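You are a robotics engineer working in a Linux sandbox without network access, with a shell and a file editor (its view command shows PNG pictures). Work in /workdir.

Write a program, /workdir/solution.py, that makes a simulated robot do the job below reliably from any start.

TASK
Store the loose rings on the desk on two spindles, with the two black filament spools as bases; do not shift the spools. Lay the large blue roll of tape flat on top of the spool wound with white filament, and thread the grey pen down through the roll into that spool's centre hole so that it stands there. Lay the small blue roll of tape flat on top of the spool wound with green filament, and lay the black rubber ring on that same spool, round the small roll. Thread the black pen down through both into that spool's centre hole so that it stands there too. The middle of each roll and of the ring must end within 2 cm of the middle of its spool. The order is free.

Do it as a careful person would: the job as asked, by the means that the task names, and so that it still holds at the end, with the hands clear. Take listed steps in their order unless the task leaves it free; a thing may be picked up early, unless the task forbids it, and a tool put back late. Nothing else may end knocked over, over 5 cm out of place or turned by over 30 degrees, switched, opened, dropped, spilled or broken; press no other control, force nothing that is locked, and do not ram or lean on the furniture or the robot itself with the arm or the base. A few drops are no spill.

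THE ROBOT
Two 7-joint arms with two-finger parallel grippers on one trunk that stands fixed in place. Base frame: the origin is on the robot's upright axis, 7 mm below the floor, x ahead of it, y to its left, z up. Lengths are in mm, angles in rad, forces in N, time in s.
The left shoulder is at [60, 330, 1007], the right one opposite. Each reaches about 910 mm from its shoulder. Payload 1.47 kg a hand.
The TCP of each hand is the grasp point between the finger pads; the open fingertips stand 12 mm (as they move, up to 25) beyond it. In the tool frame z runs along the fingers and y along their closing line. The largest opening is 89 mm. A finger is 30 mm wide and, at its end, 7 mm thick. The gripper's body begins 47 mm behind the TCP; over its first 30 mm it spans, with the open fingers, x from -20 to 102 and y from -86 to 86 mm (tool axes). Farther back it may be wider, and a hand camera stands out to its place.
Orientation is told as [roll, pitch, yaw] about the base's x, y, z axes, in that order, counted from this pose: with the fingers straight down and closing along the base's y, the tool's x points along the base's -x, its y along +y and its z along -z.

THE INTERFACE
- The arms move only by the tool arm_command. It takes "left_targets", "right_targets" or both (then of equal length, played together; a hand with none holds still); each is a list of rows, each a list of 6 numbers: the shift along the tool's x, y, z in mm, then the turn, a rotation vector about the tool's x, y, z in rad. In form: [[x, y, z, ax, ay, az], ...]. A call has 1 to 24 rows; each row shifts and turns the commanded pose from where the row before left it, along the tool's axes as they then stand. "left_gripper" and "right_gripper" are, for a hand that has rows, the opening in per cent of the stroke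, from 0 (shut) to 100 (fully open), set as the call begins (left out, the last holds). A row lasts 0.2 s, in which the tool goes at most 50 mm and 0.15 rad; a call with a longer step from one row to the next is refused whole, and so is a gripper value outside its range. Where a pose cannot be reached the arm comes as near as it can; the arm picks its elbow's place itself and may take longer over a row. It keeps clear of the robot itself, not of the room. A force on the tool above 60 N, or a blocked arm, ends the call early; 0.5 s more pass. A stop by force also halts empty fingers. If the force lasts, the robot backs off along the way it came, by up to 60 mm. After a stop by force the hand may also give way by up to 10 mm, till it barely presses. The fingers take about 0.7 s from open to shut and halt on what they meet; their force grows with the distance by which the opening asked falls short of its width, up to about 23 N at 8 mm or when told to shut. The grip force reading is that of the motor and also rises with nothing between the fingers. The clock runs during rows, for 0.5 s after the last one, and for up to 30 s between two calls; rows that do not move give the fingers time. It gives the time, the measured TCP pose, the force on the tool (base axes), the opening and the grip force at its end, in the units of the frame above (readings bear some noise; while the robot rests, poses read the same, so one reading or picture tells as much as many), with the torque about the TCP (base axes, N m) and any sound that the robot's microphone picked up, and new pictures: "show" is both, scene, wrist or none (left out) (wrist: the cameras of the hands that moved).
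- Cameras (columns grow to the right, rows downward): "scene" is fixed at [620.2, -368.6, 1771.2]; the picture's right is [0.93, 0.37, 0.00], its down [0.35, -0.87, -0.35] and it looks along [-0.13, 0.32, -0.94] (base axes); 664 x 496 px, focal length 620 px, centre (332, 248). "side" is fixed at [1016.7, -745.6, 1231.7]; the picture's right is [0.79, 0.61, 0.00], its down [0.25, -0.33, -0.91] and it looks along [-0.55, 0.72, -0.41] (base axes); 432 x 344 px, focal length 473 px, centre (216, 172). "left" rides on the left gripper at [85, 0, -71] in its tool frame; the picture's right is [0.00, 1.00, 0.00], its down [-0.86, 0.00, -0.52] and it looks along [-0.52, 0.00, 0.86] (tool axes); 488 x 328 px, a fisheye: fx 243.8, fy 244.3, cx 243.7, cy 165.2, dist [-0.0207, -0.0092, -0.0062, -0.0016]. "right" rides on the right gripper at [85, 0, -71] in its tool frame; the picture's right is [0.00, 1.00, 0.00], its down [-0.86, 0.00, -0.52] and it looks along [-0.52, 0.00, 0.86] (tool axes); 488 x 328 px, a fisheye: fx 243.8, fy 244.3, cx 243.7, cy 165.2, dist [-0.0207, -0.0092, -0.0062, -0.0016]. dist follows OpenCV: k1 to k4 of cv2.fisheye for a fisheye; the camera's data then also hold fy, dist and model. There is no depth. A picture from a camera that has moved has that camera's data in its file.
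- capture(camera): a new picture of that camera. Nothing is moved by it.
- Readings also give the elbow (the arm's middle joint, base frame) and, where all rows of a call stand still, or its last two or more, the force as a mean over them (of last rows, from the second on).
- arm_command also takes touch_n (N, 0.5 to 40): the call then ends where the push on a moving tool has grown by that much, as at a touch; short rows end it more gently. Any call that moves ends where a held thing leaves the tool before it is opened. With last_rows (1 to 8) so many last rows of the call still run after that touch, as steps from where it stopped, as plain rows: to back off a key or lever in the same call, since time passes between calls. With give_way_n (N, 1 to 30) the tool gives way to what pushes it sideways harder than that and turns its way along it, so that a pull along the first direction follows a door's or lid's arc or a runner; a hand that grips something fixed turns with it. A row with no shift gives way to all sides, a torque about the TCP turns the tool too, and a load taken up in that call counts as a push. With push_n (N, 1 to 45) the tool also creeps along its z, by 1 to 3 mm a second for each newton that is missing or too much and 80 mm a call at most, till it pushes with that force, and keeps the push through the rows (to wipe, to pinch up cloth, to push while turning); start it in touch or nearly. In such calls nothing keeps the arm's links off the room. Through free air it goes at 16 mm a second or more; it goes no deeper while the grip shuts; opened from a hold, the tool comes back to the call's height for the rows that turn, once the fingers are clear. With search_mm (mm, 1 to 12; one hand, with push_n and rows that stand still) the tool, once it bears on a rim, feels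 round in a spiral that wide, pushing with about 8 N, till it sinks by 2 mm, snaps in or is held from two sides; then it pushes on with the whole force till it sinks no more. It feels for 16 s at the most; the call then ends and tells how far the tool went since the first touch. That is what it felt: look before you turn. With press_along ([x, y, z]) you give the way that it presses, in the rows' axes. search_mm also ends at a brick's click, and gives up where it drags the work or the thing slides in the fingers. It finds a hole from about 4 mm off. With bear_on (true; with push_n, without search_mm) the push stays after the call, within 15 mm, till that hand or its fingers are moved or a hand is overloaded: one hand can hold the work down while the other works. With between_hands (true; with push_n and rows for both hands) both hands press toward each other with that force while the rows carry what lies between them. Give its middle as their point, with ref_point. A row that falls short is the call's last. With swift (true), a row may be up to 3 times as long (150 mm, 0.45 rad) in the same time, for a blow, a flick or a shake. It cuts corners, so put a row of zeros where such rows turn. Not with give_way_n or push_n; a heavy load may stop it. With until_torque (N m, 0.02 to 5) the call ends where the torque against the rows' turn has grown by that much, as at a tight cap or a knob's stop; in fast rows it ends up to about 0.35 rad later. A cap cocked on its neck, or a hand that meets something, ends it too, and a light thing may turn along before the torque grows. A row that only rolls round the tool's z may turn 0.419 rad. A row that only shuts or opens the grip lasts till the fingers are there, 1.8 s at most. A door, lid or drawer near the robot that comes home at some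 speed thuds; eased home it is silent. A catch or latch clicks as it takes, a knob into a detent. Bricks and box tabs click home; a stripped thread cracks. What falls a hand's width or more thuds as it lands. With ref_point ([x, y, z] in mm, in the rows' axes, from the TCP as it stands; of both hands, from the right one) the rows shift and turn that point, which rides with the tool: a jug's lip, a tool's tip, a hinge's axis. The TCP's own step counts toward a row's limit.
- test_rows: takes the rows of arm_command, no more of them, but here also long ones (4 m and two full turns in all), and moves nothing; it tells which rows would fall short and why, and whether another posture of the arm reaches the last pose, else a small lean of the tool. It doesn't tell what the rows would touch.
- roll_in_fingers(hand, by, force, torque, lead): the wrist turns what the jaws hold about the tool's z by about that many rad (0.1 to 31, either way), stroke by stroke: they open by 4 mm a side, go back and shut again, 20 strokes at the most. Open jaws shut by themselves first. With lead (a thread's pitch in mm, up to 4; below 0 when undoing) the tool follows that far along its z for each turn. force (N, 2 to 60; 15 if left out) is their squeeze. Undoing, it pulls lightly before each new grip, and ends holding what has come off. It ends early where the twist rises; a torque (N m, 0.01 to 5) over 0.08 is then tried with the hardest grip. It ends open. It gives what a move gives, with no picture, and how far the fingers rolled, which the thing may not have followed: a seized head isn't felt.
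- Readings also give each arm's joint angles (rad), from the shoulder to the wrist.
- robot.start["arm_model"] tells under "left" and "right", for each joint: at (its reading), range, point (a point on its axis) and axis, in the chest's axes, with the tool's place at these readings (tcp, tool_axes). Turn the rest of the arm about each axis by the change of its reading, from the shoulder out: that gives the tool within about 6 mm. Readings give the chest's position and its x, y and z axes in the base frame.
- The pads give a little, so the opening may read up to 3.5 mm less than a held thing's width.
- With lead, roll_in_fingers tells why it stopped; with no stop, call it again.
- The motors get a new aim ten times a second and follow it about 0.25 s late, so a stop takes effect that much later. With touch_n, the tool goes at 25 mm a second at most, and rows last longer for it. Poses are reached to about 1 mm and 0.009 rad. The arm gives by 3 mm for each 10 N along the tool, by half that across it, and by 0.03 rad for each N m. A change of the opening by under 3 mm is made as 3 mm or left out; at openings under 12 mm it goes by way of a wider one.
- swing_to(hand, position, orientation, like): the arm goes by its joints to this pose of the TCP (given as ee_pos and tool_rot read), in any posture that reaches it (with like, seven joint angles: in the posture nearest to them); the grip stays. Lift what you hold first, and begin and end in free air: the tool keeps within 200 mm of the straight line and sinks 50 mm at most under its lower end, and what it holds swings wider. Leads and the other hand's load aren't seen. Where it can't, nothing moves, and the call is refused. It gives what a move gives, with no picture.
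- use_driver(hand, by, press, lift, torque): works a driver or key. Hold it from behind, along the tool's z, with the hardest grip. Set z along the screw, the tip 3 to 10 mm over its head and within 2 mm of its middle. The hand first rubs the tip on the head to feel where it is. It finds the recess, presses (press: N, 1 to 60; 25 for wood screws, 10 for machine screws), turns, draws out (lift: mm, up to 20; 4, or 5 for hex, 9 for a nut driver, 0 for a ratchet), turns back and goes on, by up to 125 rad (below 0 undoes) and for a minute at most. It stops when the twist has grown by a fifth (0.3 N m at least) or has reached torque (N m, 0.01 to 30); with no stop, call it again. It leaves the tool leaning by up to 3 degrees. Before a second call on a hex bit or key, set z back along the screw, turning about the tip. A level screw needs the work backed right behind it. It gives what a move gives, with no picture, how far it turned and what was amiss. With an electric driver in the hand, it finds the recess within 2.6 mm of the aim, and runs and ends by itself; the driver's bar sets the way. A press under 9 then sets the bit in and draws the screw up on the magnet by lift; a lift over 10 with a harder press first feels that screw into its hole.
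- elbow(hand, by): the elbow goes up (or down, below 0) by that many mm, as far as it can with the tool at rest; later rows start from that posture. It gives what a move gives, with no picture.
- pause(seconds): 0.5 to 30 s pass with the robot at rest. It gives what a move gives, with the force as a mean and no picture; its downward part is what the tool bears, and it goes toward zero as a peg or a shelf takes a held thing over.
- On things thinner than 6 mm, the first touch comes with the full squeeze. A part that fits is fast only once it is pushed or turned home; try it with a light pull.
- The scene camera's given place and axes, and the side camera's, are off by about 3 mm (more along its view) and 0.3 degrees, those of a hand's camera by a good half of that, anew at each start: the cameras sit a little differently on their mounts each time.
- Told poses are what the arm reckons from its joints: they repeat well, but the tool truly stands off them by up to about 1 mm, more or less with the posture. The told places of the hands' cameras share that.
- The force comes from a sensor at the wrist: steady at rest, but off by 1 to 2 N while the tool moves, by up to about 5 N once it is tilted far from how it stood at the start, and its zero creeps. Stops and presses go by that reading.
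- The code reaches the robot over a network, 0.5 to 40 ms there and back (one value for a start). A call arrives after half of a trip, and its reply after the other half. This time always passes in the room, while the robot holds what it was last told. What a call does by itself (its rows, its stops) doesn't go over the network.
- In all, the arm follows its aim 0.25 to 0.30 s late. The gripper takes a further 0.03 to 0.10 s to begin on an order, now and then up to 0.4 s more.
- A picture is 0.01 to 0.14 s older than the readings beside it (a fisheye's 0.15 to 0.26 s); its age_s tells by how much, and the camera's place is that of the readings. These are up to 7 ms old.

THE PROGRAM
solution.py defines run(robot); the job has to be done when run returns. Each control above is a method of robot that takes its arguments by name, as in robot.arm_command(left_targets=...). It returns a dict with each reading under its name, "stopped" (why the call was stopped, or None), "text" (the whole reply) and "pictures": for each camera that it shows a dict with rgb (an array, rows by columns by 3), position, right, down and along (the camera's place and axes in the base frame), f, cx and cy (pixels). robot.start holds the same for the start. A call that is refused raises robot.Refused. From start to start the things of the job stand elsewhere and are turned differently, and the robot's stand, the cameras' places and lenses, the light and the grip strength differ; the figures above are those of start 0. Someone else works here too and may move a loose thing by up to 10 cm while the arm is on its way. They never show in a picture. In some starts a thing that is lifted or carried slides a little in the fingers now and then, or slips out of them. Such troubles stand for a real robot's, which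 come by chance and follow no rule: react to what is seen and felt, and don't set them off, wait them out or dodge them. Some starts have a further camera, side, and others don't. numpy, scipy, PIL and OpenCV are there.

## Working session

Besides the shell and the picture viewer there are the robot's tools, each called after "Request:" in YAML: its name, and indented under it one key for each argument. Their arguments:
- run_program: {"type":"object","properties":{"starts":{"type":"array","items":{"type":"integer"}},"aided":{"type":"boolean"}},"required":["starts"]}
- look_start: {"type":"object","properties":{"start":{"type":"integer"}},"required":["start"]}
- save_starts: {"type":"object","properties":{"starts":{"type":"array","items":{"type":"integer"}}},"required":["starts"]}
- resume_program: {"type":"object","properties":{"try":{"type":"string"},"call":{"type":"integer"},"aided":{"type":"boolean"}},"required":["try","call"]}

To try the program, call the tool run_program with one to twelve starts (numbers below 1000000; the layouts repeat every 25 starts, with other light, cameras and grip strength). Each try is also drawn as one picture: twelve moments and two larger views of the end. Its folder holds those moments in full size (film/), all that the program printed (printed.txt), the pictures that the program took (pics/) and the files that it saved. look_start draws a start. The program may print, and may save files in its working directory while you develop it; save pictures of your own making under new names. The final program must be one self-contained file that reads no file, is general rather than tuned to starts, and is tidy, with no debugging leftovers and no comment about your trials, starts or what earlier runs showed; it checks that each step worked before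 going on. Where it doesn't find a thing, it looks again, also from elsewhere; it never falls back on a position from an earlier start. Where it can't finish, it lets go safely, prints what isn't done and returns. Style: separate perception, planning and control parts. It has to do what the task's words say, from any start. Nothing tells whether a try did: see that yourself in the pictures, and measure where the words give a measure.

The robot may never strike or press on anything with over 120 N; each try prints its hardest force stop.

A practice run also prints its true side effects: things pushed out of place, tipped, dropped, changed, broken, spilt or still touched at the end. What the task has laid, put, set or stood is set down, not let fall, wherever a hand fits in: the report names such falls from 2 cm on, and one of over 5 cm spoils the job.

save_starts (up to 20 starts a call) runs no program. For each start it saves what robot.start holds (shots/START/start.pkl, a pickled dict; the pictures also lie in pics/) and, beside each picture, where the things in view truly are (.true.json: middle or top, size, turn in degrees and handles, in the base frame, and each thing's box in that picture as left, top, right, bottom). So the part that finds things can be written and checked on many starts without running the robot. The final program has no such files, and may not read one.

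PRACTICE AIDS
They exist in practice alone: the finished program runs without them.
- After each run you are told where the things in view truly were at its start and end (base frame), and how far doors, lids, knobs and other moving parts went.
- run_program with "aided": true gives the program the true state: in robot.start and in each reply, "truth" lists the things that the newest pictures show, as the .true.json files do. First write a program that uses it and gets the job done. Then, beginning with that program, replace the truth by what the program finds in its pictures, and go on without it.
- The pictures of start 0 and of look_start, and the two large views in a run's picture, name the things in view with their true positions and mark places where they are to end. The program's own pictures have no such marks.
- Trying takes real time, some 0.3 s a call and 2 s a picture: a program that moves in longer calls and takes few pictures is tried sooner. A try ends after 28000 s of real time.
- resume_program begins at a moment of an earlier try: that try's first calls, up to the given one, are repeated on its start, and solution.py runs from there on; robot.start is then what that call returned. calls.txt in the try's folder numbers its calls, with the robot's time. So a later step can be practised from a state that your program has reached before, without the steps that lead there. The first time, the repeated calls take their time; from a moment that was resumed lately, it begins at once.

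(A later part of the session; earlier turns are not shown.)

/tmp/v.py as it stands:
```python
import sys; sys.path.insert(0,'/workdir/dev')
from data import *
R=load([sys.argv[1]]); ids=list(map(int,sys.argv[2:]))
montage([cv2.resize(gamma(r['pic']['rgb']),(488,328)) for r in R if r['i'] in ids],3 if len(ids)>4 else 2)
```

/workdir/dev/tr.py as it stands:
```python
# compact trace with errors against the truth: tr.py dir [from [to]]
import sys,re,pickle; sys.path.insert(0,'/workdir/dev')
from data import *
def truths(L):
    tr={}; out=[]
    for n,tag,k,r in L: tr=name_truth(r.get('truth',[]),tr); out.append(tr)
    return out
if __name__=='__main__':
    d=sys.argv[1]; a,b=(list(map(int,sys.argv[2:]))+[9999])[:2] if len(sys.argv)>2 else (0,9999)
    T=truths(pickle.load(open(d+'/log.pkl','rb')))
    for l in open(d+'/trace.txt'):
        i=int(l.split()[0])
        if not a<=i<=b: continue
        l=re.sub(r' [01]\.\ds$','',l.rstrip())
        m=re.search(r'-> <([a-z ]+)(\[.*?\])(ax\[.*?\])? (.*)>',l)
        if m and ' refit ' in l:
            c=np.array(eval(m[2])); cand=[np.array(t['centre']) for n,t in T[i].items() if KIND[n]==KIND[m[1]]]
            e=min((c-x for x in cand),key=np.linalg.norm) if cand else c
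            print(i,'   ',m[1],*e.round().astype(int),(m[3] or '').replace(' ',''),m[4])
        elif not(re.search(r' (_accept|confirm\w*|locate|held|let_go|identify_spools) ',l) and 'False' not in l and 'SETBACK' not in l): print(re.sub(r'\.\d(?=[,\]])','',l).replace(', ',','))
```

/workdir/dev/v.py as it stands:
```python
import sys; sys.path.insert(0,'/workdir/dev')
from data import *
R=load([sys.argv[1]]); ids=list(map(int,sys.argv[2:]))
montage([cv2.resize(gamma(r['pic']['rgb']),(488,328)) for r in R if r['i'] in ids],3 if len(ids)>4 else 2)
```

Request:
run_program:
  starts: [151,152,153,154,156,157,159,160,161,162,163,164]
  aided: true

```text
start 151: the program ran to its end; ended at 300 s after 209 calls; force stops 0; side effects: none; picture: runs/032_start151/film.png
truly, at the start (base frame, mm): masking tape middle [299.0, 668.0, 756.0], turned 85.0 degrees; filament spool middle [489.0, 411.0, 764.0], turned -168.0 degrees; pen middle [352.0, 308.0, 748.0], turned 118.0 degrees; insulating tape middle [306.0, 540.0, 753.0], turned -99.0 degrees; filament spool middle [649.0, 394.0, 764.0], turned 1.0 degrees; ball stand middle [646.0, 604.0, 754.0], turned 1.0 degrees; pen middle [566.0, 291.0, 748.0], turned -171.0 degrees; rubber stress toy middle [510.0, 662.0, 770.0], turned 1.0 degrees
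truly, at the end (base frame, mm): masking tape middle [491.0, 409.0, 796.0], turned 20.0 degrees; filament spool middle [489.0, 411.0, 764.0], turned -168.0 degrees; pen middle [491.0, 410.0, 814.0], turned 110.0 degrees; insulating tape middle [649.0, 393.0, 793.0], turned -134.0 degrees; filament spool middle [649.0, 394.0, 764.0], turned 1.0 degrees; ball stand middle [643.0, 389.0, 794.0], turned -19.0 degrees; pen middle [650.0, 392.0, 814.0], turned -134.0 degrees; flannel shirt middle [-147.0, 752.0, 1443.0], turned 0.0 degrees
truly, parts that move: keyboard one key slides from 0 (shut) to 3 (open) mm: -0 at the start, -0 to -0 on the way, -0 at the end; keyboard letter q key slides from 0 (shut) to 3 (open) mm: -0 at the start, -0 to -0 on the way, -0 at the end; keyboard letter a key slides from 0 (shut) to 3 (open) mm: -0 at the start, -0 to -0 on the way, -0 at the end; keyboard esc key slides from 0 (shut) to 3 (open) mm: -0 at the start, -0 to -0 on the way, -0 at the end; keyboard two key slides from 0 (shut) to 3 (open) mm: -0 at the start, -0 to -0 on the way, -0 at the end; keyboard letter z key slides from 0 (shut) to 3 (open) mm: -0 at the start, -0 to -0 on the way, -0 at the end; keyboard letter w key slides from 0 (shut) to 3 (open) mm: -0 at the start, -0 to -0 on the way, -0 at the end; keyboard letter s key slides from 0 (shut) to 3 (open) mm: -0 at the start, -0 to -0 on the way, -0 at the end

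start 152: the program ran to its end; ended at 342 s after 227 calls; force stops 0; side effects: none; picture: runs/032_start152/film.png
truly, at the start (base frame, mm): masking tape middle [653.0, 148.0, 758.0], turned -94.0 degrees; filament spool middle [621.0, -76.0, 765.0], turned 48.0 degrees; pen middle [443.0, -73.0, 750.0], turned 54.0 degrees; insulating tape middle [574.0, 43.0, 755.0], turned -134.0 degrees; filament spool middle [668.0, -276.0, 765.0], turned 104.0 degrees; ball stand middle [832.0, -142.0, 755.0], turned -152.0 degrees; pen middle [536.0, -409.0, 750.0], turned -87.0 degrees; flannel shirt middle [437.0, 551.0, 1445.0], turned -52.0 degrees; checked shirt middle [265.0, 784.0, 1424.0], turned -52.0 degrees; ribbon medal middle [394.0, 499.0, 1651.0], turned -52.0 degrees; ribbon medal middle [410.0, 512.0, 1668.0], turned -52.0 degrees
truly, at the end (base frame, mm): masking tape middle [619.0, -76.0, 798.0], turned -112.0 degrees; filament spool middle [621.0, -76.0, 765.0], turned 48.0 degrees; pen middle [621.0, -75.0, 815.0], turned -170.0 degrees; insulating tape middle [668.0, -276.0, 795.0], turned -164.0 degrees; filament spool middle [668.0, -276.0, 765.0], turned 104.0 degrees; ball stand middle [661.0, -281.0, 795.0], turned 167.0 degrees; pen middle [664.0, -273.0, 815.0], turned 168.0 degrees; flannel shirt middle [437.0, 551.0, 1445.0], turned -52.0 degrees
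truly, parts that move: keyboard one key slides from 0 (shut) to 3 (open) mm: -0 at the start, -0 to -0 on the way, -0 at the end; keyboard letter q key slides from 0 (shut) to 3 (open) mm: -0 at the start, -0 to -0 on the way, -0 at the end; keyboard two key slides from 0 (shut) to 3 (open) mm: -0 at the start, -0 to -0 on the way, -0 at the end; keyboard letter a key slides from 0 (shut) to 3 (open) mm: -0 at the start, -0 to -0 on the way, -0 at the end; keyboard letter w key slides from 0 (shut) to 3 (open) mm: -0 at the start, -0 to -0 on the way, -0 at the end; keyboard esc key slides from 0 (shut) to 3 (open) mm: -0 at the start, -0 to -0 on the way, -0 at the end; keyboard letter z key slides from 0 (shut) to 3 (open) mm: -0 at the start, -0 to -0 on the way, -0 at the end; keyboard three key slides from 0 (shut) to 3 (open) mm: -0 at the start, -0 to -0 on the way, -0 at the end
Setback: the black pen slipped.

start 153: the program ran to its end; ended at 460 s after 302 calls; force stops 0; side effects: none; picture: runs/032_start153/film.png
truly, at the start (base frame, mm): masking tape middle [614.0, 327.0, 750.0], turned 141.0 degrees; filament spool middle [586.0, 24.0, 757.0], turned -41.0 degrees; pen middle [375.0, -11.0, 742.0], turned -122.0 degrees; insulating tape middle [499.0, 177.0, 747.0], turned 15.0 degrees; filament spool middle [588.0, -201.0, 757.0], turned 45.0 degrees; ball stand middle [806.0, 18.0, 747.0], turned -41.0 degrees; pen middle [368.0, 56.0, 742.0], turned 42.0 degrees; rubber stress toy middle [743.0, 152.0, 763.0], turned -41.0 degrees; keyboard esc key middle [724.0, -279.0, 752.0], slid to -0.0 (shut 0.0, open 3.0); keyboard letter z key middle [748.0, -273.0, 752.0], slid to -0.0 (shut 0.0, open 3.0); keyboard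 letter a key middle [755.0, -253.0, 752.0], slid to -0.0 (shut 0.0, open 3.0); keyboard letter q key middle [765.0, -235.0, 752.0], slid to -0.0 (shut 0.0, open 3.0); keyboard one key middle [773.0, -216.0, 752.0], slid to -0.0 (shut 0.0, open 3.0); keyboard letter x key middle [762.0, -286.0, 752.0], slid to -0.0 (shut 0.0, open 3.0); keyboard letter s key middle [769.0, -267.0, 752.0], slid to -0.0 (shut 0.0, open 3.0)
truly, at the end (base frame, mm): masking tape middle [586.0, 21.0, 790.0], turned 104.0 degrees; filament spool middle [586.0, 24.0, 757.0], turned -41.0 degrees; pen middle [586.0, 23.0, 807.0], turned 165.0 degrees; insulating tape middle [587.0, -201.0, 787.0], turned -15.0 degrees; filament spool middle [588.0, -201.0, 757.0], turned 45.0 degrees; ball stand middle [581.0, -196.0, 787.0], turned -121.0 degrees; pen middle [586.0, -203.0, 807.0], turned -90.0 degrees; flannel shirt middle [312.0, 656.0, 1437.0], turned -41.0 degrees
truly, parts that move: keyboard esc key slides from 0 (shut) to 3 (open) mm: -0 at the start, -0 to -0 on the way, -0 at the end; keyboard letter z key slides from 0 (shut) to 3 (open) mm: -0 at the start, -0 to -0 on the way, -0 at the end; keyboard letter a key slides from 0 (shut) to 3 (open) mm: -0 at the start, -0 to -0 on the way, -0 at the end; keyboard letter q key slides from 0 (shut) to 3 (open) mm: -0 at the start, -0 to -0 on the way, -0 at the end; keyboard one key slides from 0 (shut) to 3 (open) mm: -0 at the start, -0 to -0 on the way, -0 at the end; keyboard letter x key slides from 0 (shut) to 3 (open) mm: -0 at the start, -0 to -0 on the way, -0 at the end; keyboard letter s key slides from 0 (shut) to 3 (open) mm: -0 at the start, -0 to -0 on the way, -0 at the end; keyboard two key slides from 0 (shut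) to 3 (open) mm: -0 at the start, -0 to -0 on the way, -0 at the end
Setback: the small roll slipped.
Setback: the black pen slipped.
Setback: the grey pen slipped.

start 154: the program ran to its end; ended at 263 s after 185 calls; force stops 0; side effects: none; picture: runs/032_start154/film.png
truly, at the start (base frame, mm): masking tape middle [626.0, 230.0, 750.0], turned -39.0 degrees; filament spool middle [595.0, -17.0, 758.0], turned -128.0 degrees; pen middle [466.0, 13.0, 742.0], turned 72.0 degrees; insulating tape middle [564.0, 125.0, 747.0], turned 47.0 degrees; filament spool middle [674.0, -135.0, 758.0], turned 140.0 degrees; ball stand middle [822.0, 38.0, 748.0], turned -43.0 degrees; pen middle [583.0, -192.0, 742.0], turned -27.0 degrees; rubber stress toy middle [746.0, 147.0, 764.0], turned -39.0 degrees
truly, at the end (base frame, mm): masking tape middle [596.0, -16.0, 790.0], turned -64.0 degrees; filament spool middle [595.0, -17.0, 758.0], turned -128.0 degrees; pen middle [595.0, -16.0, 808.0], turned 140.0 degrees; insulating tape middle [675.0, -133.0, 787.0], turned 23.0 degrees; filament spool middle [674.0, -135.0, 758.0], turned 140.0 degrees; ball stand middle [668.0, -134.0, 788.0], turned -75.0 degrees; pen middle [673.0, -132.0, 808.0], turned -142.0 degrees; flannel shirt middle [296.0, 634.0, 1437.0], turned -39.0 degrees
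truly, parts that move: keyboard one key slides from 0 (shut) to 3 (open) mm: -0 at the start, -0 to -0 on the way, -0 at the end; keyboard letter q key slides from 0 (shut) to 3 (open) mm: -0 at the start, -0 to -0 on the way, -0 at the end; keyboard letter a key slides from 0 (shut) to 3 (open) mm: -0 at the start, -0 to -0 on the way, -0 at the end; keyboard esc key slides from 0 (shut) to 3 (open) mm: -0 at the start, -0 to -0 on the way, -0 at the end; keyboard two key slides from 0 (shut) to 3 (open) mm: -0 at the start, -0 to -0 on the way, -0 at the end; keyboard letter z key slides from 0 (shut) to 3 (open) mm: -0 at the start, -0 to -0 on the way, -0 at the end; keyboard letter w key slides from 0 (shut) to 3 (open) mm: -0 at the start, -0 to -0 on the way, -0 at the end; keyboard letter s key slides from 0 (shut) to 3 (open) mm: -0 at the start, -0 to -0 on the way, -0 at the end

start 156: the program ran to its end; ended at 260 s after 182 calls; force stops 0; side effects: none; picture: runs/032_start156/film.png
truly, at the start (base frame, mm): masking tape middle [664.0, 289.0, 746.0], turned -168.0 degrees; filament spool middle [616.0, 72.0, 753.0], turned 54.0 degrees; pen middle [327.0, 4.0, 738.0], turned -70.0 degrees; insulating tape middle [498.0, 147.0, 743.0], turned 21.0 degrees; filament spool middle [668.0, -126.0, 753.0], turned -102.0 degrees; ball stand middle [816.0, 61.0, 743.0], turned -39.0 degrees; pen middle [471.0, -22.0, 738.0], turned 32.0 degrees; flannel shirt middle [305.0, 685.0, 1433.0], turned -40.0 degrees; keyboard esc key middle [742.0, -238.0, 748.0], slid to -0.0 (shut 0.0, open 3.0); keyboard letter z key middle [765.0, -231.0, 748.0], slid to -0.0 (shut 0.0, open 3.0); keyboard letter a key middle [773.0, -212.0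, 748.0], slid to -0.0 (shut 0.0, open 3.0); keyboard letter q key middle [781.0, -193.0, 748.0], slid to -0.0 (shut 0.0, open 3.0); keyboard letter x key middle [780.0, -244.0, 748.0], slid to -0.0 (shut 0.0, open 3.0); keyboard letter s key middle [787.0, -225.0, 748.0], slid to -0.0 (shut 0.0, open 3.0); keyboard one key middle [789.0, -174.0, 748.0], slid to -0.0 (shut 0.0, open 3.0); keyboard letter w key middle [796.0, -206.0, 748.0], slid to -0.0 (shut 0.0, open 3.0)
truly, at the end (base frame, mm): masking tape middle [615.0, 73.0, 786.0], turned 173.0 degrees; filament spool middle [617.0, 72.0, 753.0], turned 54.0 degrees; pen middle [618.0, 75.0, 803.0], turned -70.0 degrees; insulating tape middle [669.0, -127.0, 783.0], turned -9.0 degrees; filament spool middle [668.0, -126.0, 753.0], turned -102.0 degrees; ball stand middle [660.0, -125.0, 783.0], turned -99.0 degrees; pen middle [668.0, -129.0, 803.0], turned 40.0 degrees; flannel shirt middle [305.0, 685.0, 1433.0], turned -40.0 degrees
truly, parts that move: keyboard esc key slides from 0 (shut) to 3 (open) mm: -0 at the start, -0 to -0 on the way, -0 at the end; keyboard letter z key slides from 0 (shut) to 3 (open) mm: -0 at the start, -0 to -0 on the way, -0 at the end; keyboard letter a key slides from 0 (shut) to 3 (open) mm: -0 at the start, -0 to -0 on the way, -0 at the end; keyboard letter q key slides from 0 (shut) to 3 (open) mm: -0 at the start, -0 to -0 on the way, -0 at the end; keyboard letter x key slides from 0 (shut) to 3 (open) mm: -0 at the start, -0 to -0 on the way, -0 at the end; keyboard letter s key slides from 0 (shut) to 3 (open) mm: -0 at the start, -0 to -0 on the way, -0 at the end; keyboard one key slides from 0 (shut) to 3 (open) mm: -0 at the start, -0 to -0 on the way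, -0 at the end; keyboard letter w key slides from 0 (shut) to 3 (open) mm: -0 at the start, -0 to -0 on the way, -0 at the end

start 157: the program ran to its end; ended at 380 s after 258 calls; force stops 0; side effects: none; picture: runs/032_start157/film.png
truly, at the start (base frame, mm): masking tape middle [691.0, 175.0, 756.0], turned -46.0 degrees; filament spool middle [567.0, -61.0, 764.0], turned 55.0 degrees; pen middle [436.0, 30.0, 748.0], turned -133.0 degrees; insulating tape middle [527.0, 158.0, 753.0], turned 155.0 degrees; filament spool middle [620.0, -245.0, 764.0], turned -76.0 degrees; ball stand middle [806.0, -70.0, 754.0], turned -49.0 degrees; pen middle [423.0, -212.0, 748.0], turned 128.0 degrees; keyboard esc key middle [683.0, -352.0, 759.0], slid to -0.0 (shut 0.0, open 3.0); keyboard letter z key middle [707.0, -350.0, 759.0], slid to -0.0 (shut 0.0, open 3.0); keyboard letter a key middle [718.0, -331.0, 759.0], slid to -0.0 (shut 0.0, open 3.0); rubber stress toy middle [763.0, 71.0, 770.0], turned -49.0 degrees; keyboard letter x key middle [719.0, -365.0, 759.0], slid to -0.0 (shut 0.0, open 3.0); keyboard letter q key middle [730.0, -315.0, 759.0], slid to -0.0 (shut 0.0, open 3.0); keyboard letter s key middle [730.0, -347.0, 759.0], slid to -0.0 (shut 0.0, open 3.0); keyboard letter c key middle [731.0, -380.0, 759.0], slid to -0.0 (shut 0.0, open 3.0); keyboard one key middle [740.0, -297.0, 759.0], slid to -0.0 (shut 0.0, open 3.0)
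truly, at the end (base frame, mm): masking tape middle [568.0, -60.0, 796.0], turned -70.0 degrees; filament spool middle [567.0, -61.0, 764.0], turned 55.0 degrees; pen middle [571.0, -60.0, 814.0], turned -93.0 degrees; insulating tape middle [621.0, -245.0, 793.0], turned 113.0 degrees; filament spool middle [620.0, -245.0, 764.0], turned -76.0 degrees; ball stand middle [613.0, -245.0, 794.0], turned -121.0 degrees; pen middle [620.0, -246.0, 814.0], turned -120.0 degrees; flannel shirt middle [408.0, 631.0, 1443.0], turned -49.0 degrees
truly, parts that move: keyboard esc key slides from 0 (shut) to 3 (open) mm: -0 at the start, -0 to -0 on the way, -0 at the end; keyboard letter z key slides from 0 (shut) to 3 (open) mm: -0 at the start, -0 to -0 on the way, -0 at the end; keyboard letter a key slides from 0 (shut) to 3 (open) mm: -0 at the start, -0 to -0 on the way, -0 at the end; keyboard letter x key slides from 0 (shut) to 3 (open) mm: -0 at the start, -0 to -0 on the way, -0 at the end; keyboard letter q key slides from 0 (shut) to 3 (open) mm: -0 at the start, -0 to -0 on the way, -0 at the end; keyboard letter s key slides from 0 (shut) to 3 (open) mm: -0 at the start, -0 to -0 on the way, -0 at the end; keyboard letter c key slides from 0 (shut) to 3 (open) mm: -0 at the start, -0 to -0 on the way, -0 at the end; keyboard one key slides from 0 (shut) to 3 (open) mm: -0 at the start, -0 to -0 on the way, -0 at the end
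Setback: the small roll slipped.
Setback: the large roll slipped.

start 159: the program ran to its end; ended at 269 s after 183 calls; force stops 0; side effects: none; picture: runs/032_start159/film.png
truly, at the start (base frame, mm): masking tape middle [613.0, 159.0, 754.0], turned 165.0 degrees; filament spool middle [602.0, -47.0, 761.0], turned -43.0 degrees; pen middle [375.0, -56.0, 746.0], turned 32.0 degrees; insulating tape middle [504.0, 60.0, 751.0], turned -109.0 degrees; filament spool middle [686.0, -182.0, 761.0], turned -108.0 degrees; ball stand middle [822.0, -62.0, 751.0], turned -43.0 degrees; pen middle [460.0, -123.0, 746.0], turned 84.0 degrees; rubber stress toy middle [765.0, 74.0, 767.0], turned -43.0 degrees
truly, at the end (base frame, mm): masking tape middle [601.0, -44.0, 794.0], turned 144.0 degrees; filament spool middle [602.0, -47.0, 761.0], turned -43.0 degrees; pen middle [603.0, -46.0, 811.0], turned -17.0 degrees; insulating tape middle [686.0, -181.0, 791.0], turned -136.0 degrees; filament spool middle [686.0, -182.0, 761.0], turned -108.0 degrees; ball stand middle [679.0, -186.0, 791.0], turned 38.0 degrees; pen middle [686.0, -181.0, 811.0], turned -160.0 degrees; flannel shirt middle [356.0, 596.0, 1441.0], turned -44.0 degrees
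truly, parts that move: keyboard one key slides from 0 (shut) to 3 (open) mm: -0 at the start, -0 to -0 on the way, -0 at the end; keyboard letter q key slides from 0 (shut) to 3 (open) mm: -0 at the start, -0 to -0 on the way, -0 at the end; keyboard esc key slides from 0 (shut) to 3 (open) mm: -0 at the start, -0 to -0 on the way, -0 at the end; keyboard letter a key slides from 0 (shut) to 3 (open) mm: -0 at the start, -0 to -0 on the way, -0 at the end; keyboard letter z key slides from 0 (shut) to 3 (open) mm: -0 at the start, -0 to -0 on the way, -0 at the end; keyboard two key slides from 0 (shut) to 3 (open) mm: -0 at the start, -0 to -0 on the way, -0 at the end; keyboard letter w key slides from 0 (shut) to 3 (open) mm: -0 at the start, -0 to -0 on the way, -0 at the end; keyboard letter s key slides from 0 (shut) to 3 (open) mm: -0 at the start, -0 to -0 on the way, -0 at the end

start 160: the program ran to its end; ended at 375 s after 247 calls; force stops 0; side effects: none; picture: runs/032_start160/film.png
truly, at the start (base frame, mm): masking tape middle [694.0, 261.0, 759.0], turned 127.0 degrees; filament spool middle [635.0, 73.0, 767.0], turned -121.0 degrees; pen middle [443.0, 37.0, 751.0], turned -146.0 degrees; insulating tape middle [529.0, 182.0, 756.0], turned -166.0 degrees; filament spool middle [718.0, -102.0, 767.0], turned -119.0 degrees; ball stand middle [827.0, 30.0, 757.0], turned -39.0 degrees; pen middle [547.0, -104.0, 751.0], turned 30.0 degrees; flannel shirt middle [313.0, 652.0, 1446.0], turned -39.0 degrees; keyboard esc key middle [755.0, -269.0, 762.0], slid to -0.0 (shut 0.0, open 3.0)
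truly, at the end (base frame, mm): masking tape middle [636.0, 72.0, 799.0], turned 104.0 degrees; filament spool middle [635.0, 73.0, 767.0], turned -121.0 degrees; pen middle [636.0, 74.0, 817.0], turned -29.0 degrees; insulating tape middle [717.0, -102.0, 796.0], turned 159.0 degrees; filament spool middle [718.0, -102.0, 767.0], turned -119.0 degrees; ball stand middle [716.0, -108.0, 797.0], turned -15.0 degrees; pen middle [720.0, -100.0, 817.0], turned 30.0 degrees; flannel shirt middle [313.0, 652.0, 1446.0], turned -39.0 degrees
truly, parts that move: keyboard esc key slides from 0 (shut) to 3 (open) mm: -0 at the start, -0 to -0 on the way, -0 at the end; keyboard one key slides from 0 (shut) to 3 (open) mm: -0 at the start, -0 to -0 on the way, -0 at the end; keyboard letter q key slides from 0 (shut) to 3 (open) mm: -0 at the start, -0 to -0 on the way, -0 at the end; keyboard two key slides from 0 (shut) to 3 (open) mm: -0 at the start, -0 to -0 on the way, -0 at the end; keyboard letter a key slides from 0 (shut) to 3 (open) mm: -0 at the start, -0 to -0 on the way, -0 at the end; keyboard letter w key slides from 0 (shut) to 3 (open) mm: -0 at the start, -0 to -0 on the way, -0 at the end; keyboard three key slides from 0 (shut) to 3 (open) mm: -0 at the start, -0 to -0 on the way, -0 at the end; keyboard letter z key slides from 0 (shut) to 3 (open) mm: -0 at the start, -0 to -0 on the way, -0 at the end
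Setback: the left arm has no clear way.
Setback: the grey pen slipped.

start 161: the program ran to its end; ended at 401 s after 259 calls; force stops 0; side effects: none; picture: runs/032_start161/film.png
truly, at the start (base frame, mm): masking tape middle [668.0, 236.0, 746.0], turned 33.0 degrees; filament spool middle [602.0, 17.0, 754.0], turned -147.0 degrees; pen middle [402.0, 19.0, 738.0], turned 90.0 degrees; insulating tape middle [486.0, 167.0, 743.0], turned -84.0 degrees; filament spool middle [674.0, -147.0, 754.0], turned 152.0 degrees; ball stand middle [839.0, -36.0, 744.0], turned -41.0 degrees; pen middle [461.0, -179.0, 738.0], turned 106.0 degrees; rubber stress toy middle [741.0, 100.0, 760.0], turned -44.0 degrees
truly, at the end (base frame, mm): masking tape middle [599.0, 18.0, 786.0], turned 7.0 degrees; filament spool middle [602.0, 17.0, 754.0], turned -147.0 degrees; pen middle [601.0, 18.0, 804.0], turned -85.0 degrees; insulating tape middle [673.0, -147.0, 783.0], turned -120.0 degrees; filament spool middle [674.0, -147.0, 754.0], turned 152.0 degrees; ball stand middle [676.0, -141.0, 784.0], turned -115.0 degrees; pen middle [673.0, -147.0, 804.0], turned 81.0 degrees; flannel shirt middle [335.0, 624.0, 1433.0], turned -44.0 degrees
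truly, parts that move: keyboard one key slides from 0 (shut) to 3 (open) mm: -0 at the start, -0 to -0 on the way, -0 at the end; keyboard letter q key slides from 0 (shut) to 3 (open) mm: -0 at the start, -0 to -0 on the way, -0 at the end; keyboard letter a key slides from 0 (shut) to 3 (open) mm: -0 at the start, -0 to -0 on the way, -0 at the end; keyboard esc key slides from 0 (shut) to 3 (open) mm: -0 at the start, -0 to -0 on the way, -0 at the end; keyboard two key slides from 0 (shut) to 3 (open) mm: -0 at the start, -0 to -0 on the way, -0 at the end; keyboard letter z key slides from 0 (shut) to 3 (open) mm: -0 at the start, -0 to -0 on the way, -0 at the end; keyboard letter w key slides from 0 (shut) to 3 (open) mm: -0 at the start, -0 to -0 on the way, -0 at the end; keyboard letter s key slides from 0 (shut) to 3 (open) mm: -0 at the start, -0 to -0 on the way, -0 at the end
Setback: the black pen slipped.
Setback: the black pen slipped.

start 162: the program ran to its end; ended at 418 s after 276 calls; force stops 0; side effects: none; picture: runs/032_start162/film.png
truly, at the start (base frame, mm): masking tape middle [737.0, 252.0, 750.0], turned 12.0 degrees; filament spool middle [654.0, 59.0, 757.0], turned 34.0 degrees; pen middle [419.0, 39.0, 742.0], turned -103.0 degrees; insulating tape middle [552.0, 199.0, 747.0], turned 82.0 degrees; filament spool middle [665.0, -230.0, 757.0], turned 138.0 degrees; ball stand middle [813.0, -42.0, 747.0], turned 34.0 degrees; pen middle [531.0, -86.0, 742.0], turned 2.0 degrees; flannel shirt middle [418.0, 672.0, 1437.0], turned -46.0 degrees; keyboard esc key middle [744.0, -296.0, 752.0], slid to -0.0 (shut 0.0, open 3.0)
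truly, at the end (base frame, mm): masking tape middle [652.0, 59.0, 790.0], turned -2.0 degrees; filament spool middle [654.0, 59.0, 757.0], turned 34.0 degrees; pen middle [654.0, 60.0, 807.0], turned 150.0 degrees; insulating tape middle [664.0, -228.0, 787.0], turned 39.0 degrees; filament spool middle [665.0, -230.0, 757.0], turned 138.0 degrees; ball stand middle [659.0, -223.0, 787.0], turned -60.0 degrees; pen middle [664.0, -231.0, 807.0], turned 54.0 degrees; flannel shirt middle [418.0, 672.0, 1437.0], turned -46.0 degrees
truly, parts that move: keyboard esc key slides from 0 (shut) to 3 (open) mm: -0 at the start, -0 to -0 on the way, -0 at the end; keyboard one key slides from 0 (shut) to 3 (open) mm: -0 at the start, -0 to -0 on the way, -0 at the end; keyboard letter q key slides from 0 (shut) to 3 (open) mm: -0 at the start, -0 to -0 on the way, -0 at the end; keyboard letter a key slides from 0 (shut) to 3 (open) mm: -0 at the start, -0 to -0 on the way, -0 at the end; keyboard letter z key slides from 0 (shut) to 3 (open) mm: -0 at the start, -0 to -0 on the way, -0 at the end; keyboard two key slides from 0 (shut) to 3 (open) mm: -0 at the start, -0 to -0 on the way, -0 at the end; keyboard letter w key slides from 0 (shut) to 3 (open) mm: -0 at the start, -0 to -0 on the way, -0 at the end; keyboard letter s key slides from 0 (shut) to 3 (open) mm: -0 at the start, -0 to -0 on the way, -0 at the end
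Setback: the rubber ring is askew in the fingers.
Setback: the right arm did not get through: it fell short.
Setback: the rubber ring did not go down to its place.

start 163: the program ran to its end; ended at 262 s after 179 calls; force stops 0; side effects: none; picture: runs/032_start163/film.png
truly, at the start (base frame, mm): masking tape middle [634.0, 30.0, 756.0], turned -92.0 degrees; filament spool middle [513.0, -133.0, 763.0], turned 137.0 degrees; pen middle [519.0, 77.0, 748.0], turned -151.0 degrees; insulating tape middle [375.0, -76.0, 753.0], turned -32.0 degrees; filament spool middle [644.0, -322.0, 763.0], turned 87.0 degrees; ball stand middle [792.0, -194.0, 753.0], turned 52.0 degrees; pen middle [447.0, -243.0, 748.0], turned -78.0 degrees; keyboard esc key middle [710.0, -430.0, 758.0], slid to -0.0 (shut 0.0, open 3.0); keyboard letter z key middle [734.0, -427.0, 758.0], slid to -0.0 (shut 0.0, open 3.0); keyboard letter x key middle [746.0, -442.0, 758.0], slid to -0.0 (shut 0.0, open 3.0); keyboard letter a key middle [744.0, -409.0, 758.0], slid to -0.0 (shut 0.0, open 3.0); keyboard letter s key middle [757.0, -424.0, 758.0], slid to -0.0 (shut 0.0, open 3.0); keyboard letter c key middle [758.0, -457.0, 758.0], slid to -0.0 (shut 0.0, open 3.0); keyboard letter q key middle [756.0, -392.0, 758.0], slid to -0.0 (shut 0.0, open 3.0); rubber stress toy middle [787.0, -6.0, 769.0], turned -49.0 degrees; keyboard letter d key middle [769.0, -439.0, 758.0], slid to -0.0 (shut 0.0, open 3.0)
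truly, at the end (base frame, mm): masking tape middle [513.0, -131.0, 796.0], turned -105.0 degrees; filament spool middle [513.0, -133.0, 763.0], turned 137.0 degrees; pen middle [513.0, -136.0, 813.0], turned -40.0 degrees; insulating tape middle [643.0, -322.0, 793.0], turned -82.0 degrees; filament spool middle [644.0, -322.0, 763.0], turned 87.0 degrees; ball stand middle [639.0, -316.0, 793.0], turned 17.0 degrees; pen middle [644.0, -323.0, 813.0], turned 0.0 degrees; flannel shirt middle [427.0, 552.0, 1443.0], turned -49.0 degrees
truly, parts that move: keyboard esc key slides from 0 (shut) to 3 (open) mm: -0 at the start, -0 to -0 on the way, -0 at the end; keyboard letter z key slides from 0 (shut) to 3 (open) mm: -0 at the start, -0 to -0 on the way, -0 at the end; keyboard letter x key slides from 0 (shut) to 3 (open) mm: -0 at the start, -0 to -0 on the way, -0 at the end; keyboard letter a key slides from 0 (shut) to 3 (open) mm: -0 at the start, -0 to -0 on the way, -0 at the end; keyboard letter s key slides from 0 (shut) to 3 (open) mm: -0 at the start, -0 to -0 on the way, -0 at the end; keyboard letter c key slides from 0 (shut) to 3 (open) mm: -0 at the start, -0 to -0 on the way, -0 at the end; keyboard letter q key slides from 0 (shut) to 3 (open) mm: -0 at the start, -0 to -0 on the way, -0 at the end; keyboard letter d key slides from 0 (shut) to 3 (open) mm: -0 at the start, -0 to -0 on the way, -0 at the end

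start 164: the program ran to its end; ended at 263 s after 184 calls; force stops 0; side effects: none; picture: runs/032_start164/film.png
truly, at the start (base frame, mm): masking tape middle [678.0, 235.0, 751.0], turned -24.0 degrees; filament spool middle [488.0, 155.0, 759.0], turned -25.0 degrees; pen middle [379.0, -26.0, 743.0], turned -135.0 degrees; insulating tape middle [368.0, 55.0, 748.0], turned 65.0 degrees; filament spool middle [573.0, -111.0, 759.0], turned -96.0 degrees; ball stand middle [809.0, 4.0, 749.0], turned -146.0 degrees; pen middle [469.0, -227.0, 743.0], turned -58.0 degrees; rubber stress toy middle [728.0, 121.0, 765.0], turned -43.0 degrees; keyboard esc key middle [694.0, -308.0, 754.0], slid to -0.0 (shut 0.0, open 3.0); keyboard letter z key middle [717.0, -303.0, 754.0], slid to -0.0 (shut 0.0, open 3.0); keyboard letter a key middle [726.0, -284.0, 754.0], slid to -0.0 (shut 0.0, open 3.0); keyboard letter q key middle [736.0, -266.0, 754.0], slid to -0.0 (shut 0.0, open 3.0); keyboard one key middle [744.0, -247.0, 754.0], slid to -0.0 (shut 0.0, open 3.0); keyboard letter x key middle [731.0, -317.0, 754.0], slid to -0.0 (shut 0.0, open 3.0); keyboard letter s key middle [739.0, -298.0, 754.0], slid to -0.0 (shut 0.0, open 3.0); keyboard letter w key middle [749.0, -280.0, 754.0], slid to -0.0 (shut 0.0, open 3.0)
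truly, at the end (base frame, mm): masking tape middle [487.0, 154.0, 791.0], turned -9.0 degrees; filament spool middle [488.0, 155.0, 759.0], turned -25.0 degrees; pen middle [487.0, 156.0, 809.0], turned 11.0 degrees; insulating tape middle [574.0, -111.0, 788.0], turned 40.0 degrees; filament spool middle [573.0, -111.0, 759.0], turned -96.0 degrees; ball stand middle [567.0, -111.0, 789.0], turned 147.0 degrees; pen middle [574.0, -112.0, 809.0], turned -120.0 degrees; flannel shirt middle [315.0, 640.0, 1438.0], turned -43.0 degrees
truly, parts that move: keyboard esc key slides from 0 (shut) to 3 (open) mm: -0 at the start, -0 to -0 on the way, -0 at the end; keyboard letter z key slides from 0 (shut) to 3 (open) mm: -0 at the start, -0 to -0 on the way, -0 at the end; keyboard letter a key slides from 0 (shut) to 3 (open) mm: -0 at the start, -0 to -0 on the way, -0 at the end; keyboard letter q key slides from 0 (shut) to 3 (open) mm: -0 at the start, -0 to -0 on the way, -0 at the end; keyboard one key slides from 0 (shut) to 3 (open) mm: -0 at the start, -0 to -0 on the way, -0 at the end; keyboard letter x key slides from 0 (shut) to 3 (open) mm: -0 at the start, -0 to -0 on the way, -0 at the end; keyboard letter s key slides from 0 (shut) to 3 (open) mm: -0 at the start, -0 to -0 on the way, -0 at the end; keyboard letter w key slides from 0 (shut) to 3 (open) mm: -0 at the start, -0 to -0 on the way, -0 at the end
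```

```bash
cd /workdir && export OMP_NUM_THREADS=1; python3 dev/res.py runs/032_* | cut -c1-170; grep -B8 -A8 -m1 "no clear way" runs/032_start160/trace.txt | cut -c1-190; echo; grep -vE "_accept|confirm |confirm_neigh|let_go|_spindle|spindle_l" runs/032_start162/trace.txt | awk '$1>36 && $1<175' | cut -c1-190
```

```text
032_start151 210 1 8 3 2 2 sp 0 0 | repick 0 relower 0 around 0 unconf [] | 
032_start152 228 0 9 2 5 1 sp 0 0 | repick 0 relower 0 around 3 unconf [] | black pen slipped. 
032_start153 303 1 9 3 3 1 sp 0 0 | repick 0 relower 0 around 9 unconf [('14', 'black'), ('50', 'black')] | small roll slipped. black pen slipped. grey pen slipped. 
032_start154 186 2 6 1 3 1 sp 0 0 | repick 0 relower 0 around 0 unconf [] | 
032_start156 183 1 8 2 3 3 sp 1 0 | repick 0 relower 0 around 0 unconf [('175', 'black')] | 
032_start157 259 1 7 1 1 4 sp 0 0 | repick 0 relower 0 around 6 unconf [] | small roll slipped. large roll slipped. 
032_start159 184 1 8 3 1 1 sp 0 0 | repick 0 relower 0 around 0 unconf [] | 
032_start160 248 1 6 1 3 1 sp 0 0 | repick 0 relower 0 around 6 unconf [] | left arm has no clear way. grey pen slipped. 
032_start161 260 1 6 3 1 1 sp 0 0 | repick 0 relower 0 around 6 unconf [] | black pen slipped. black pen slipped. 
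032_start162 277 2 9 2 1 1 sp 0 0 | repick 0 relower 3 around 6 unconf [] | rubber ring is askew in the fingers. right arm did not get through: it fell short. rubber ring
032_start163 180 1 8 2 1 3 sp 0 0 | repick 0 relower 0 around 0 unconf [] | 
032_start164 185 1 6 1 1 1 sp 0 0 | repick 0 relower 0 around 0 unconf [] | 
88   confirm_stack [white spool] -> <white spool[634.9, 73.3, 766.6] v0.87 e0.88 c1.00> 0.1s
88   seat [large roll[-0.0, -47.0, 17.5]] -> large roll[-0.0, -47.0, 17.5] 0.1s
91   lower [] -> True 0.0s
97    _accept [<large roll[636.9, 72.0, 799.1] v1.31 e0.98 c1.00>] -> True 0.0s
97   confirm [large roll] -> True 0.1s
97  put_down [large roll[634.1, 72.6, 799.1]] -> None 0.3s
97 store [large roll] -> None 1.3s
97  next_move [black pen] -> [G(left cost1.7 lean52 o28 [509.0, -132.0, 774.0]) black pen[718.2, -102.0, 816.6]] 0.4s
97  pick_up [G(left cost1.7 lean52 o28 [509.0, -132.0, 774.0]) black pen[718.2, -102.0, 816.6]] -> SETBACK the left arm has no clear way 0.3s
97 store [black pen] -> SETBACK the left arm has no clear way 0.6s
97 let_go [] -> None 0.0s
102  confirm_stack [white spool] -> <white spool[633.7, 72.7, 766.6] v2.51 e0.96 c0.99> 0.1s
102   _accept [<large roll[634.8, 71.5, 799.1] v1.39 e0.95 c1.00>] -> True 0.0s
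102  confirm [large roll] -> True 0.1s
105  confirm_stack [green spool] -> <green spool[716.6, -102.4, 766.6] v3.06 e0.93 c0.96> 0.2s
105   _accept [<small roll[715.0, -101.8, 796.1] v1.44 e1.00 c1.00>] -> True 0.0s
105  confirm [small roll] -> True 0.1s

38  put_down [small roll[664.5, -229.8, 785.5]] -> None 0.3s
38 store [small roll] -> None 1.6s
38  next_move [rubber ring] -> [G(right cost2.6 lean-20 o42 [799.0, -98.0, 766.0]) rubber ring[664.5, -229.7, 785.6]] 0.3s
42   locate [rubber ring] -> True 0.0s
42   adjusted [G(right cost2.6 lean-20 o42 [799.0, -98.0, 766.0]) rubber ring[664.5, -229.7, 785.6]] -> G(right cost2.6 lean-20 o42 [793.0, -98.0, 766.0]) 0.1s
47    set_desk_height [737.72] -> None 0.0s
48   descend [G(right cost2.6 lean-20 o42 [793.0, -98.0, 766.0])] -> True 0.0s
52  pick_up [G(right cost2.6 lean-20 o42 [799.0, -98.0, 766.0]) rubber ring[664.5, -229.7, 785.6]] -> True 0.4s
55  seat [rubber ring[3.2, 59.0, 20.7]ax[-0.34, 0.0, -0.94]] -> SETBACK the rubber ring is askew in the fingers 0.0s
55 store [rubber ring] -> SETBACK the rubber ring is askew in the fingers 0.9s
65  confirm_stack [white spool] -> <white spool[652.4, 59.7, 757.7] v1.39 e0.98 c1.00> 0.1s
69  confirm_stack [green spool] -> <green spool[663.7, -229.9, 757.7] v2.52 e0.95 c0.97> 0.1s
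69  locate [rubber ring] -> True 0.1s
69  locate [large roll] -> True 0.1s
69  locate [black pen] -> True 0.0s
69  locate [grey pen] -> True 0.0s
78   pinpoint [[] rubber ring] -> True 4.8s
78  look_for [rubber ring] -> True 5.2s
78 survey [] -> None 5.9s
78  next_move [rubber ring] -> [G(right cost2.2 lean-20 o42 [748.0, -23.0, 768.0]) rubber ring[664.5, -229.7, 787.3]] 0.4s
82   locate [rubber ring] -> True 0.0s
82   adjusted [G(right cost2.2 lean-20 o42 [748.0, -23.0, 768.0]) rubber ring[664.5, -229.7, 787.3]] -> G(right cost2.2 lean-20 o42 [749.0, -23.0, 768.0]) 0.1s
87    set_desk_height [737.82] -> None 0.0s
88   descend [G(right cost2.2 lean-20 o42 [749.0, -23.0, 768.0])] -> True 0.0s
92  pick_up [G(right cost2.2 lean-20 o42 [748.0, -23.0, 768.0]) rubber ring[664.5, -229.7, 787.3]] -> True 0.4s
95  seat [rubber ring[3.2, -59.0, 20.7]ax[-0.34, 0.0, -0.94]] -> rubber ring[3.2, -59.0, 20.7]ax[-0.34, 0.0, -0.94] 0.0s
98   confirm_stack [green spool] -> <green spool[664.6, -231.5, 757.8] v1.27 e0.90 c1.00> 0.1s
98   seat [rubber ring[3.2, -59.0, 20.7]ax[-0.34, 0.0, -0.94]] -> rubber ring[8.5, -59.7, 23.1]ax[-0.29, -0.07, -0.95] 0.0s
101   lower [] -> False 0.0s
104   lower [] -> False 0.0s
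107   lower [] -> False 0.0s
107  put_down [rubber ring[664.5, -229.7, 787.3]] -> SETBACK the rubber ring did not go down to its place 0.2s
107 store [rubber ring] -> SETBACK the rubber ring did not go down to its place 1.2s
118  confirm_stack [white spool] -> <white spool[652.3, 59.9, 757.8] v1.39 e0.97 c1.00> 0.1s
122  confirm_stack [green spool] -> <green spool[665.3, -231.5, 757.8] v2.54 e0.96 c0.99> 0.1s
122  locate [rubber ring] -> True 0.1s
122  locate [large roll] -> True 0.1s
122  locate [black pen] -> True 0.0s
122  locate [grey pen] -> True 0.0s
131   pinpoint [[] rubber ring] -> True 5.4s
131  look_for [rubber ring] -> True 5.7s
131 survey [] -> None 6.4s
131  next_move [rubber ring] -> [G(right cost2.0 lean-10 o42 [765.0, -100.0, 767.0]) rubber ring[664.5, -229.7, 787.4]] 0.4s
135   locate [rubber ring] -> True 0.1s
135   adjusted [G(right cost2.0 lean-10 o42 [765.0, -100.0, 767.0]) rubber ring[664.5, -229.7, 787.4]] -> G(right cost2.0 lean-10 o42 [764.0, -99.0, 767.0]) 0.1s
140    set_desk_height [737.78] -> None 0.0s
141   descend [G(right cost2.0 lean-10 o42 [764.0, -99.0, 767.0])] -> True 0.0s
145  pick_up [G(right cost2.0 lean-10 o42 [765.0, -100.0, 767.0]) rubber ring[664.5, -229.7, 787.4]] -> True 0.4s
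148  seat [rubber ring[0.0, 59.0, 19.4]ax[-0.17, 0.0, -0.98]] -> rubber ring[0.0, 59.0, 19.4]ax[-0.17, 0.0, -0.98] 0.0s
151   confirm_stack [green spool] -> <green spool[665.1, -229.4, 757.8] v1.85 e0.96 c1.00> 0.1s
151   seat [rubber ring[0.0, 59.0, 19.4]ax[-0.17, 0.0, -0.98]] -> rubber ring[0.0, 59.0, 19.4]ax[-0.17, 0.0, -0.98] 0.1s
155   lower [] -> True 0.0s
161  put_down [rubber ring[664.5, -229.7, 787.4]] -> None 0.4s
161 store [rubber ring] -> None 1.5s
161  next_move [large roll] -> [G(left cost0.4 lean0 o42 [709.0, 220.0, 768.0]) large roll[652.3, 59.9, 790.3]] 0.3s
166   locate [large roll] -> True 0.1s
166   adjusted [G(left cost0.4 lean0 o42 [709.0, 220.0, 768.0]) large roll[652.3, 59.9, 790.3]] -> G(left cost0.4 lean0 o42 [703.0, 220.0, 768.0]) 0.1s
171   descend [G(left cost0.4 lean0 o42 [703.0, 220.0, 768.0])] -> True 0.0s
```

```bash
cd /workdir && export OMP_NUM_THREADS=1 && cat dev/calls.py dev/moves.py; python3 dev/calls.py runs/032_start162 49 63 | cut -c1-260;  python3 dev/calls.py runs/032_start162 91 116 | cut -c1-260; python3 dev/moves.py runs/032_start162 40 "rubber ring" | head -30; python3 dev/v.py runs/032_start162 50 55 90 95 98 148
```

```text
import sys,pickle; sys.path.insert(0,'/workdir/dev')
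from tr import *
d=sys.argv[1]; a,b=map(int,sys.argv[2:4]); L=pickle.load(open(d+'/log.pkl','rb')); T=truths(L)
for i in range(a,min(b+1,len(L))):
    n,tag,k,r=L[i]
    if n in('capture',): continue
    h=k.get('hand') or ('left' if 'left_targets' in k else 'right' if 'right_targets' in k else None)
    ch=[f"{m}{np.array(t['centre']).astype(int).tolist()}t{t['tilt']:.0f}".replace(', ',',') for m,t in T[i].items() if m in T[i-1] and (np.abs(np.subtract(t['centre'],T[i-1][m]['centre'])).max()>1 or abs(t['tilt']-T[i-1][m]['tilt'])>1)]
    if h: print(i,r['t'],'<'.join([x for x in tag.split('<') if x[:1] not in '_'][:2]),h[0],np.round(r[h+'_ee_pos']).astype(int),'w',r[h+'_width'],'g',r[h+'_finger_force'],'F',np.round(r[h+'_ft_force']).astype(int),(r['stopped'] or '')[11:65].replace(f'({h} hand)',''),*ch)
    elif ch: print(i,n,*ch)
# when things truly moved
import sys; sys.path.insert(0,'/workdir/dev')
from tr import *
L=pickle.load(open(sys.argv[1]+'/log.pkl','rb')); T=truths(L); a=int(sys.argv[2]) if len(sys.argv)>2 else 1
for i in range(a,len(L)):
    for n,t in T[i].items():
        if n in T[i-1] and np.linalg.norm(np.subtract(t['centre'],T[i-1][n]['centre']))>2.5 and (len(sys.argv)<4 or sys.argv[3] in n): print(i,L[i][1].split('<')[2:4],n,T[i-1][n]['centre'],'->',t['centre'])
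51 73.9 set_opening<pick_up r [792 -98 767] w 21.6 g 28.2 F [0 1 1] 
52 74.9 set_opening<pick_up r [792 -98 767] w 21.6 g 28.0 F [0 1 1] 
53 76.5 glide<carry r [792 -98 846] w 18.9 g 26.4 F [ 0  0 -3]  rubber ring[795,-44,804]t32
56 79.7 glide<let_go r [795 -98 800] w 18.9 g 25.7 F [-2 -1  4]  rubber ring[804,-40,769]t20
57 81.3 set_opening<release r [794 -98 800] w 24.3 g 0.1 F [0 0 0]  rubber ring[802,-48,747]t0
59 84.5 set_opening<release r [794 -98 800] w 30.4 g 0.0 F [0 0 0] 
60 87.1 glide<release r [765 -89 907] w 30.4 g 0.1 F [0 0 0] 
61 89.6 swing<travel r [ 324 -356 1077] w 30.4 g 0.1 F [0 0 0] 
63 92.4 swing<travel l [602 113 986] w 88.8 g 0.1 F [0 0 0] 
91 135.9 set_opening<pick_up r [749 -23 768] w 20.3 g 26.2 F [0 0 0] 
92 136.9 set_opening<pick_up r [749 -23 768] w 20.3 g 26.4 F [0 0 0] 
93 138.8 glide<carry r [749 -23 847] w 20.3 g 25.9 F [ 0  0 -3]  rubber ring[803,-47,826]t0
96 142.9 glide<carry r [ 599 -223  848] w 18.9 g 22.7 F [ 0  0 -1]  rubber ring[656,-232,814]t12
99 145.3 glide<lower r [ 606 -218  847] w 18.9 g 21.6 F [ 0  0 -3]  rubber ring[665,-229,816]t10
100 147.7 feel<lower r [ 606 -218  828] w 18.9 g 22.0 F [ 0  0 -3] row 9 : the force on the tool changed by a rubber ring[665,-228,798]t10
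101 148.9 glide<lower r [ 606 -218  847] w 18.9 g 22.1 F [ 0  0 -3]  rubber ring[665,-228,817]t10
102 150.1 glide<lower r [ 610 -219  846] w 18.9 g 21.8 F [ 0  0 -3]  rubber ring[669,-230,816]t10
103 152.3 feel<lower r [ 611 -219  828] w 18.9 g 22.4 F [ 1  0 -2] row 9 : the force on the tool changed by a rubber ring[670,-229,798]t10
104 153.5 glide<lower r [ 611 -219  847] w 18.9 g 22.2 F [ 0  0 -3]  rubber ring[670,-230,817]t10
105 154.7 glide<lower r [ 601 -217  847] w 18.9 g 22.2 F [ 0  0 -3]  rubber ring[660,-227,817]t10
106 157.0 feel<lower r [ 601 -217  828] w 18.9 g 22.1 F [ 0  0 -3] row 9 : the force on the tool changed by a rubber ring[660,-227,798]t10
107 158.2 glide<lower r [ 601 -217  847] w 18.9 g 22.2 F [ 0  0 -3]  rubber ring[660,-227,817]t10
108 162.4 glide<let_go r [748 -22 793] w 18.9 g 22.1 F [ 0  0 -3]  rubber ring[799,-50,759]t11
109 164.4 feel<let_go r [748 -23 789] w 18.9 g 22.5 F [ 0  0 -2] row 8 : the force on the tool changed by a rubber ring[799,-50,757]t10
110 165.6 set_opening<release r [748 -23 789] w 24.3 g 0.0 F [0 0 0]  rubber ring[797,-50,747]t0
112 168.8 set_opening<release r [748 -23 789] w 30.4 g 0.0 F [0 0 0] 
113 171.4 glide<release r [734 -48 905] w 30.4 g 0.0 F [0 0 0] 
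114 173.9 swing<travel r [ 324 -356 1077] w 30.4 g 0.1 F [0 0 0] 
116 176.7 swing<travel l [599 114 986] w 88.8 g 0.0 F [ 0 -1  0] 
53 ['glide', 'carry'] rubber ring [814.0, -43.0, 748.0] -> [795.0, -44.0, 804.0]
56 ['glide', 'let_go'] rubber ring [796.0, -44.0, 804.0] -> [804.0, -40.0, 769.0]
57 ['release', 'let_go'] rubber ring [804.0, -40.0, 769.0] -> [802.0, -48.0, 747.0]
93 ['glide', 'carry'] rubber ring [803.0, -47.0, 748.0] -> [803.0, -47.0, 826.0]
96 ['glide', 'carry'] rubber ring [803.0, -47.0, 826.0] -> [656.0, -232.0, 814.0]
99 ['glide', 'lower'] rubber ring [656.0, -232.0, 813.0] -> [665.0, -229.0, 816.0]
100 ['feel', 'lower'] rubber ring [665.0, -229.0, 816.0] -> [665.0, -228.0, 798.0]
101 ['glide', 'lower'] rubber ring [665.0, -228.0, 798.0] -> [665.0, -228.0, 817.0]
102 ['glide', 'lower'] rubber ring [665.0, -228.0, 817.0] -> [669.0, -230.0, 816.0]
103 ['feel', 'lower'] rubber ring [669.0, -230.0, 816.0] -> [670.0, -229.0, 798.0]
104 ['glide', 'lower'] rubber ring [670.0, -229.0, 798.0] -> [670.0, -230.0, 817.0]
105 ['glide', 'lower'] rubber ring [670.0, -230.0, 817.0] -> [660.0, -227.0, 817.0]
106 ['feel', 'lower'] rubber ring [660.0, -227.0, 817.0] -> [660.0, -227.0, 798.0]
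107 ['glide', 'lower'] rubber ring [660.0, -227.0, 798.0] -> [660.0, -227.0, 817.0]
108 ['glide', 'let_go'] rubber ring [660.0, -227.0, 817.0] -> [799.0, -50.0, 759.0]
110 ['release', 'let_go'] rubber ring [799.0, -50.0, 757.0] -> [797.0, -50.0, 747.0]
146 ['glide', 'carry'] rubber ring [795.0, -51.0, 747.0] -> [795.0, -51.0, 827.0]
149 ['glide', 'carry'] rubber ring [795.0, -51.0, 826.0] -> [659.0, -224.0, 826.0]
152 ['glide', 'lower'] rubber ring [659.0, -223.0, 827.0] -> [665.0, -231.0, 827.0]
153 ['feel', 'lower'] rubber ring [665.0, -231.0, 827.0] -> [664.0, -231.0, 792.0]
154 ['glide', 'lower'] rubber ring [664.0, -231.0, 792.0] -> [660.0, -223.0, 791.0]
155 ['feel', 'lower'] rubber ring [660.0, -223.0, 791.0] -> [659.0, -223.0, 788.0]
```

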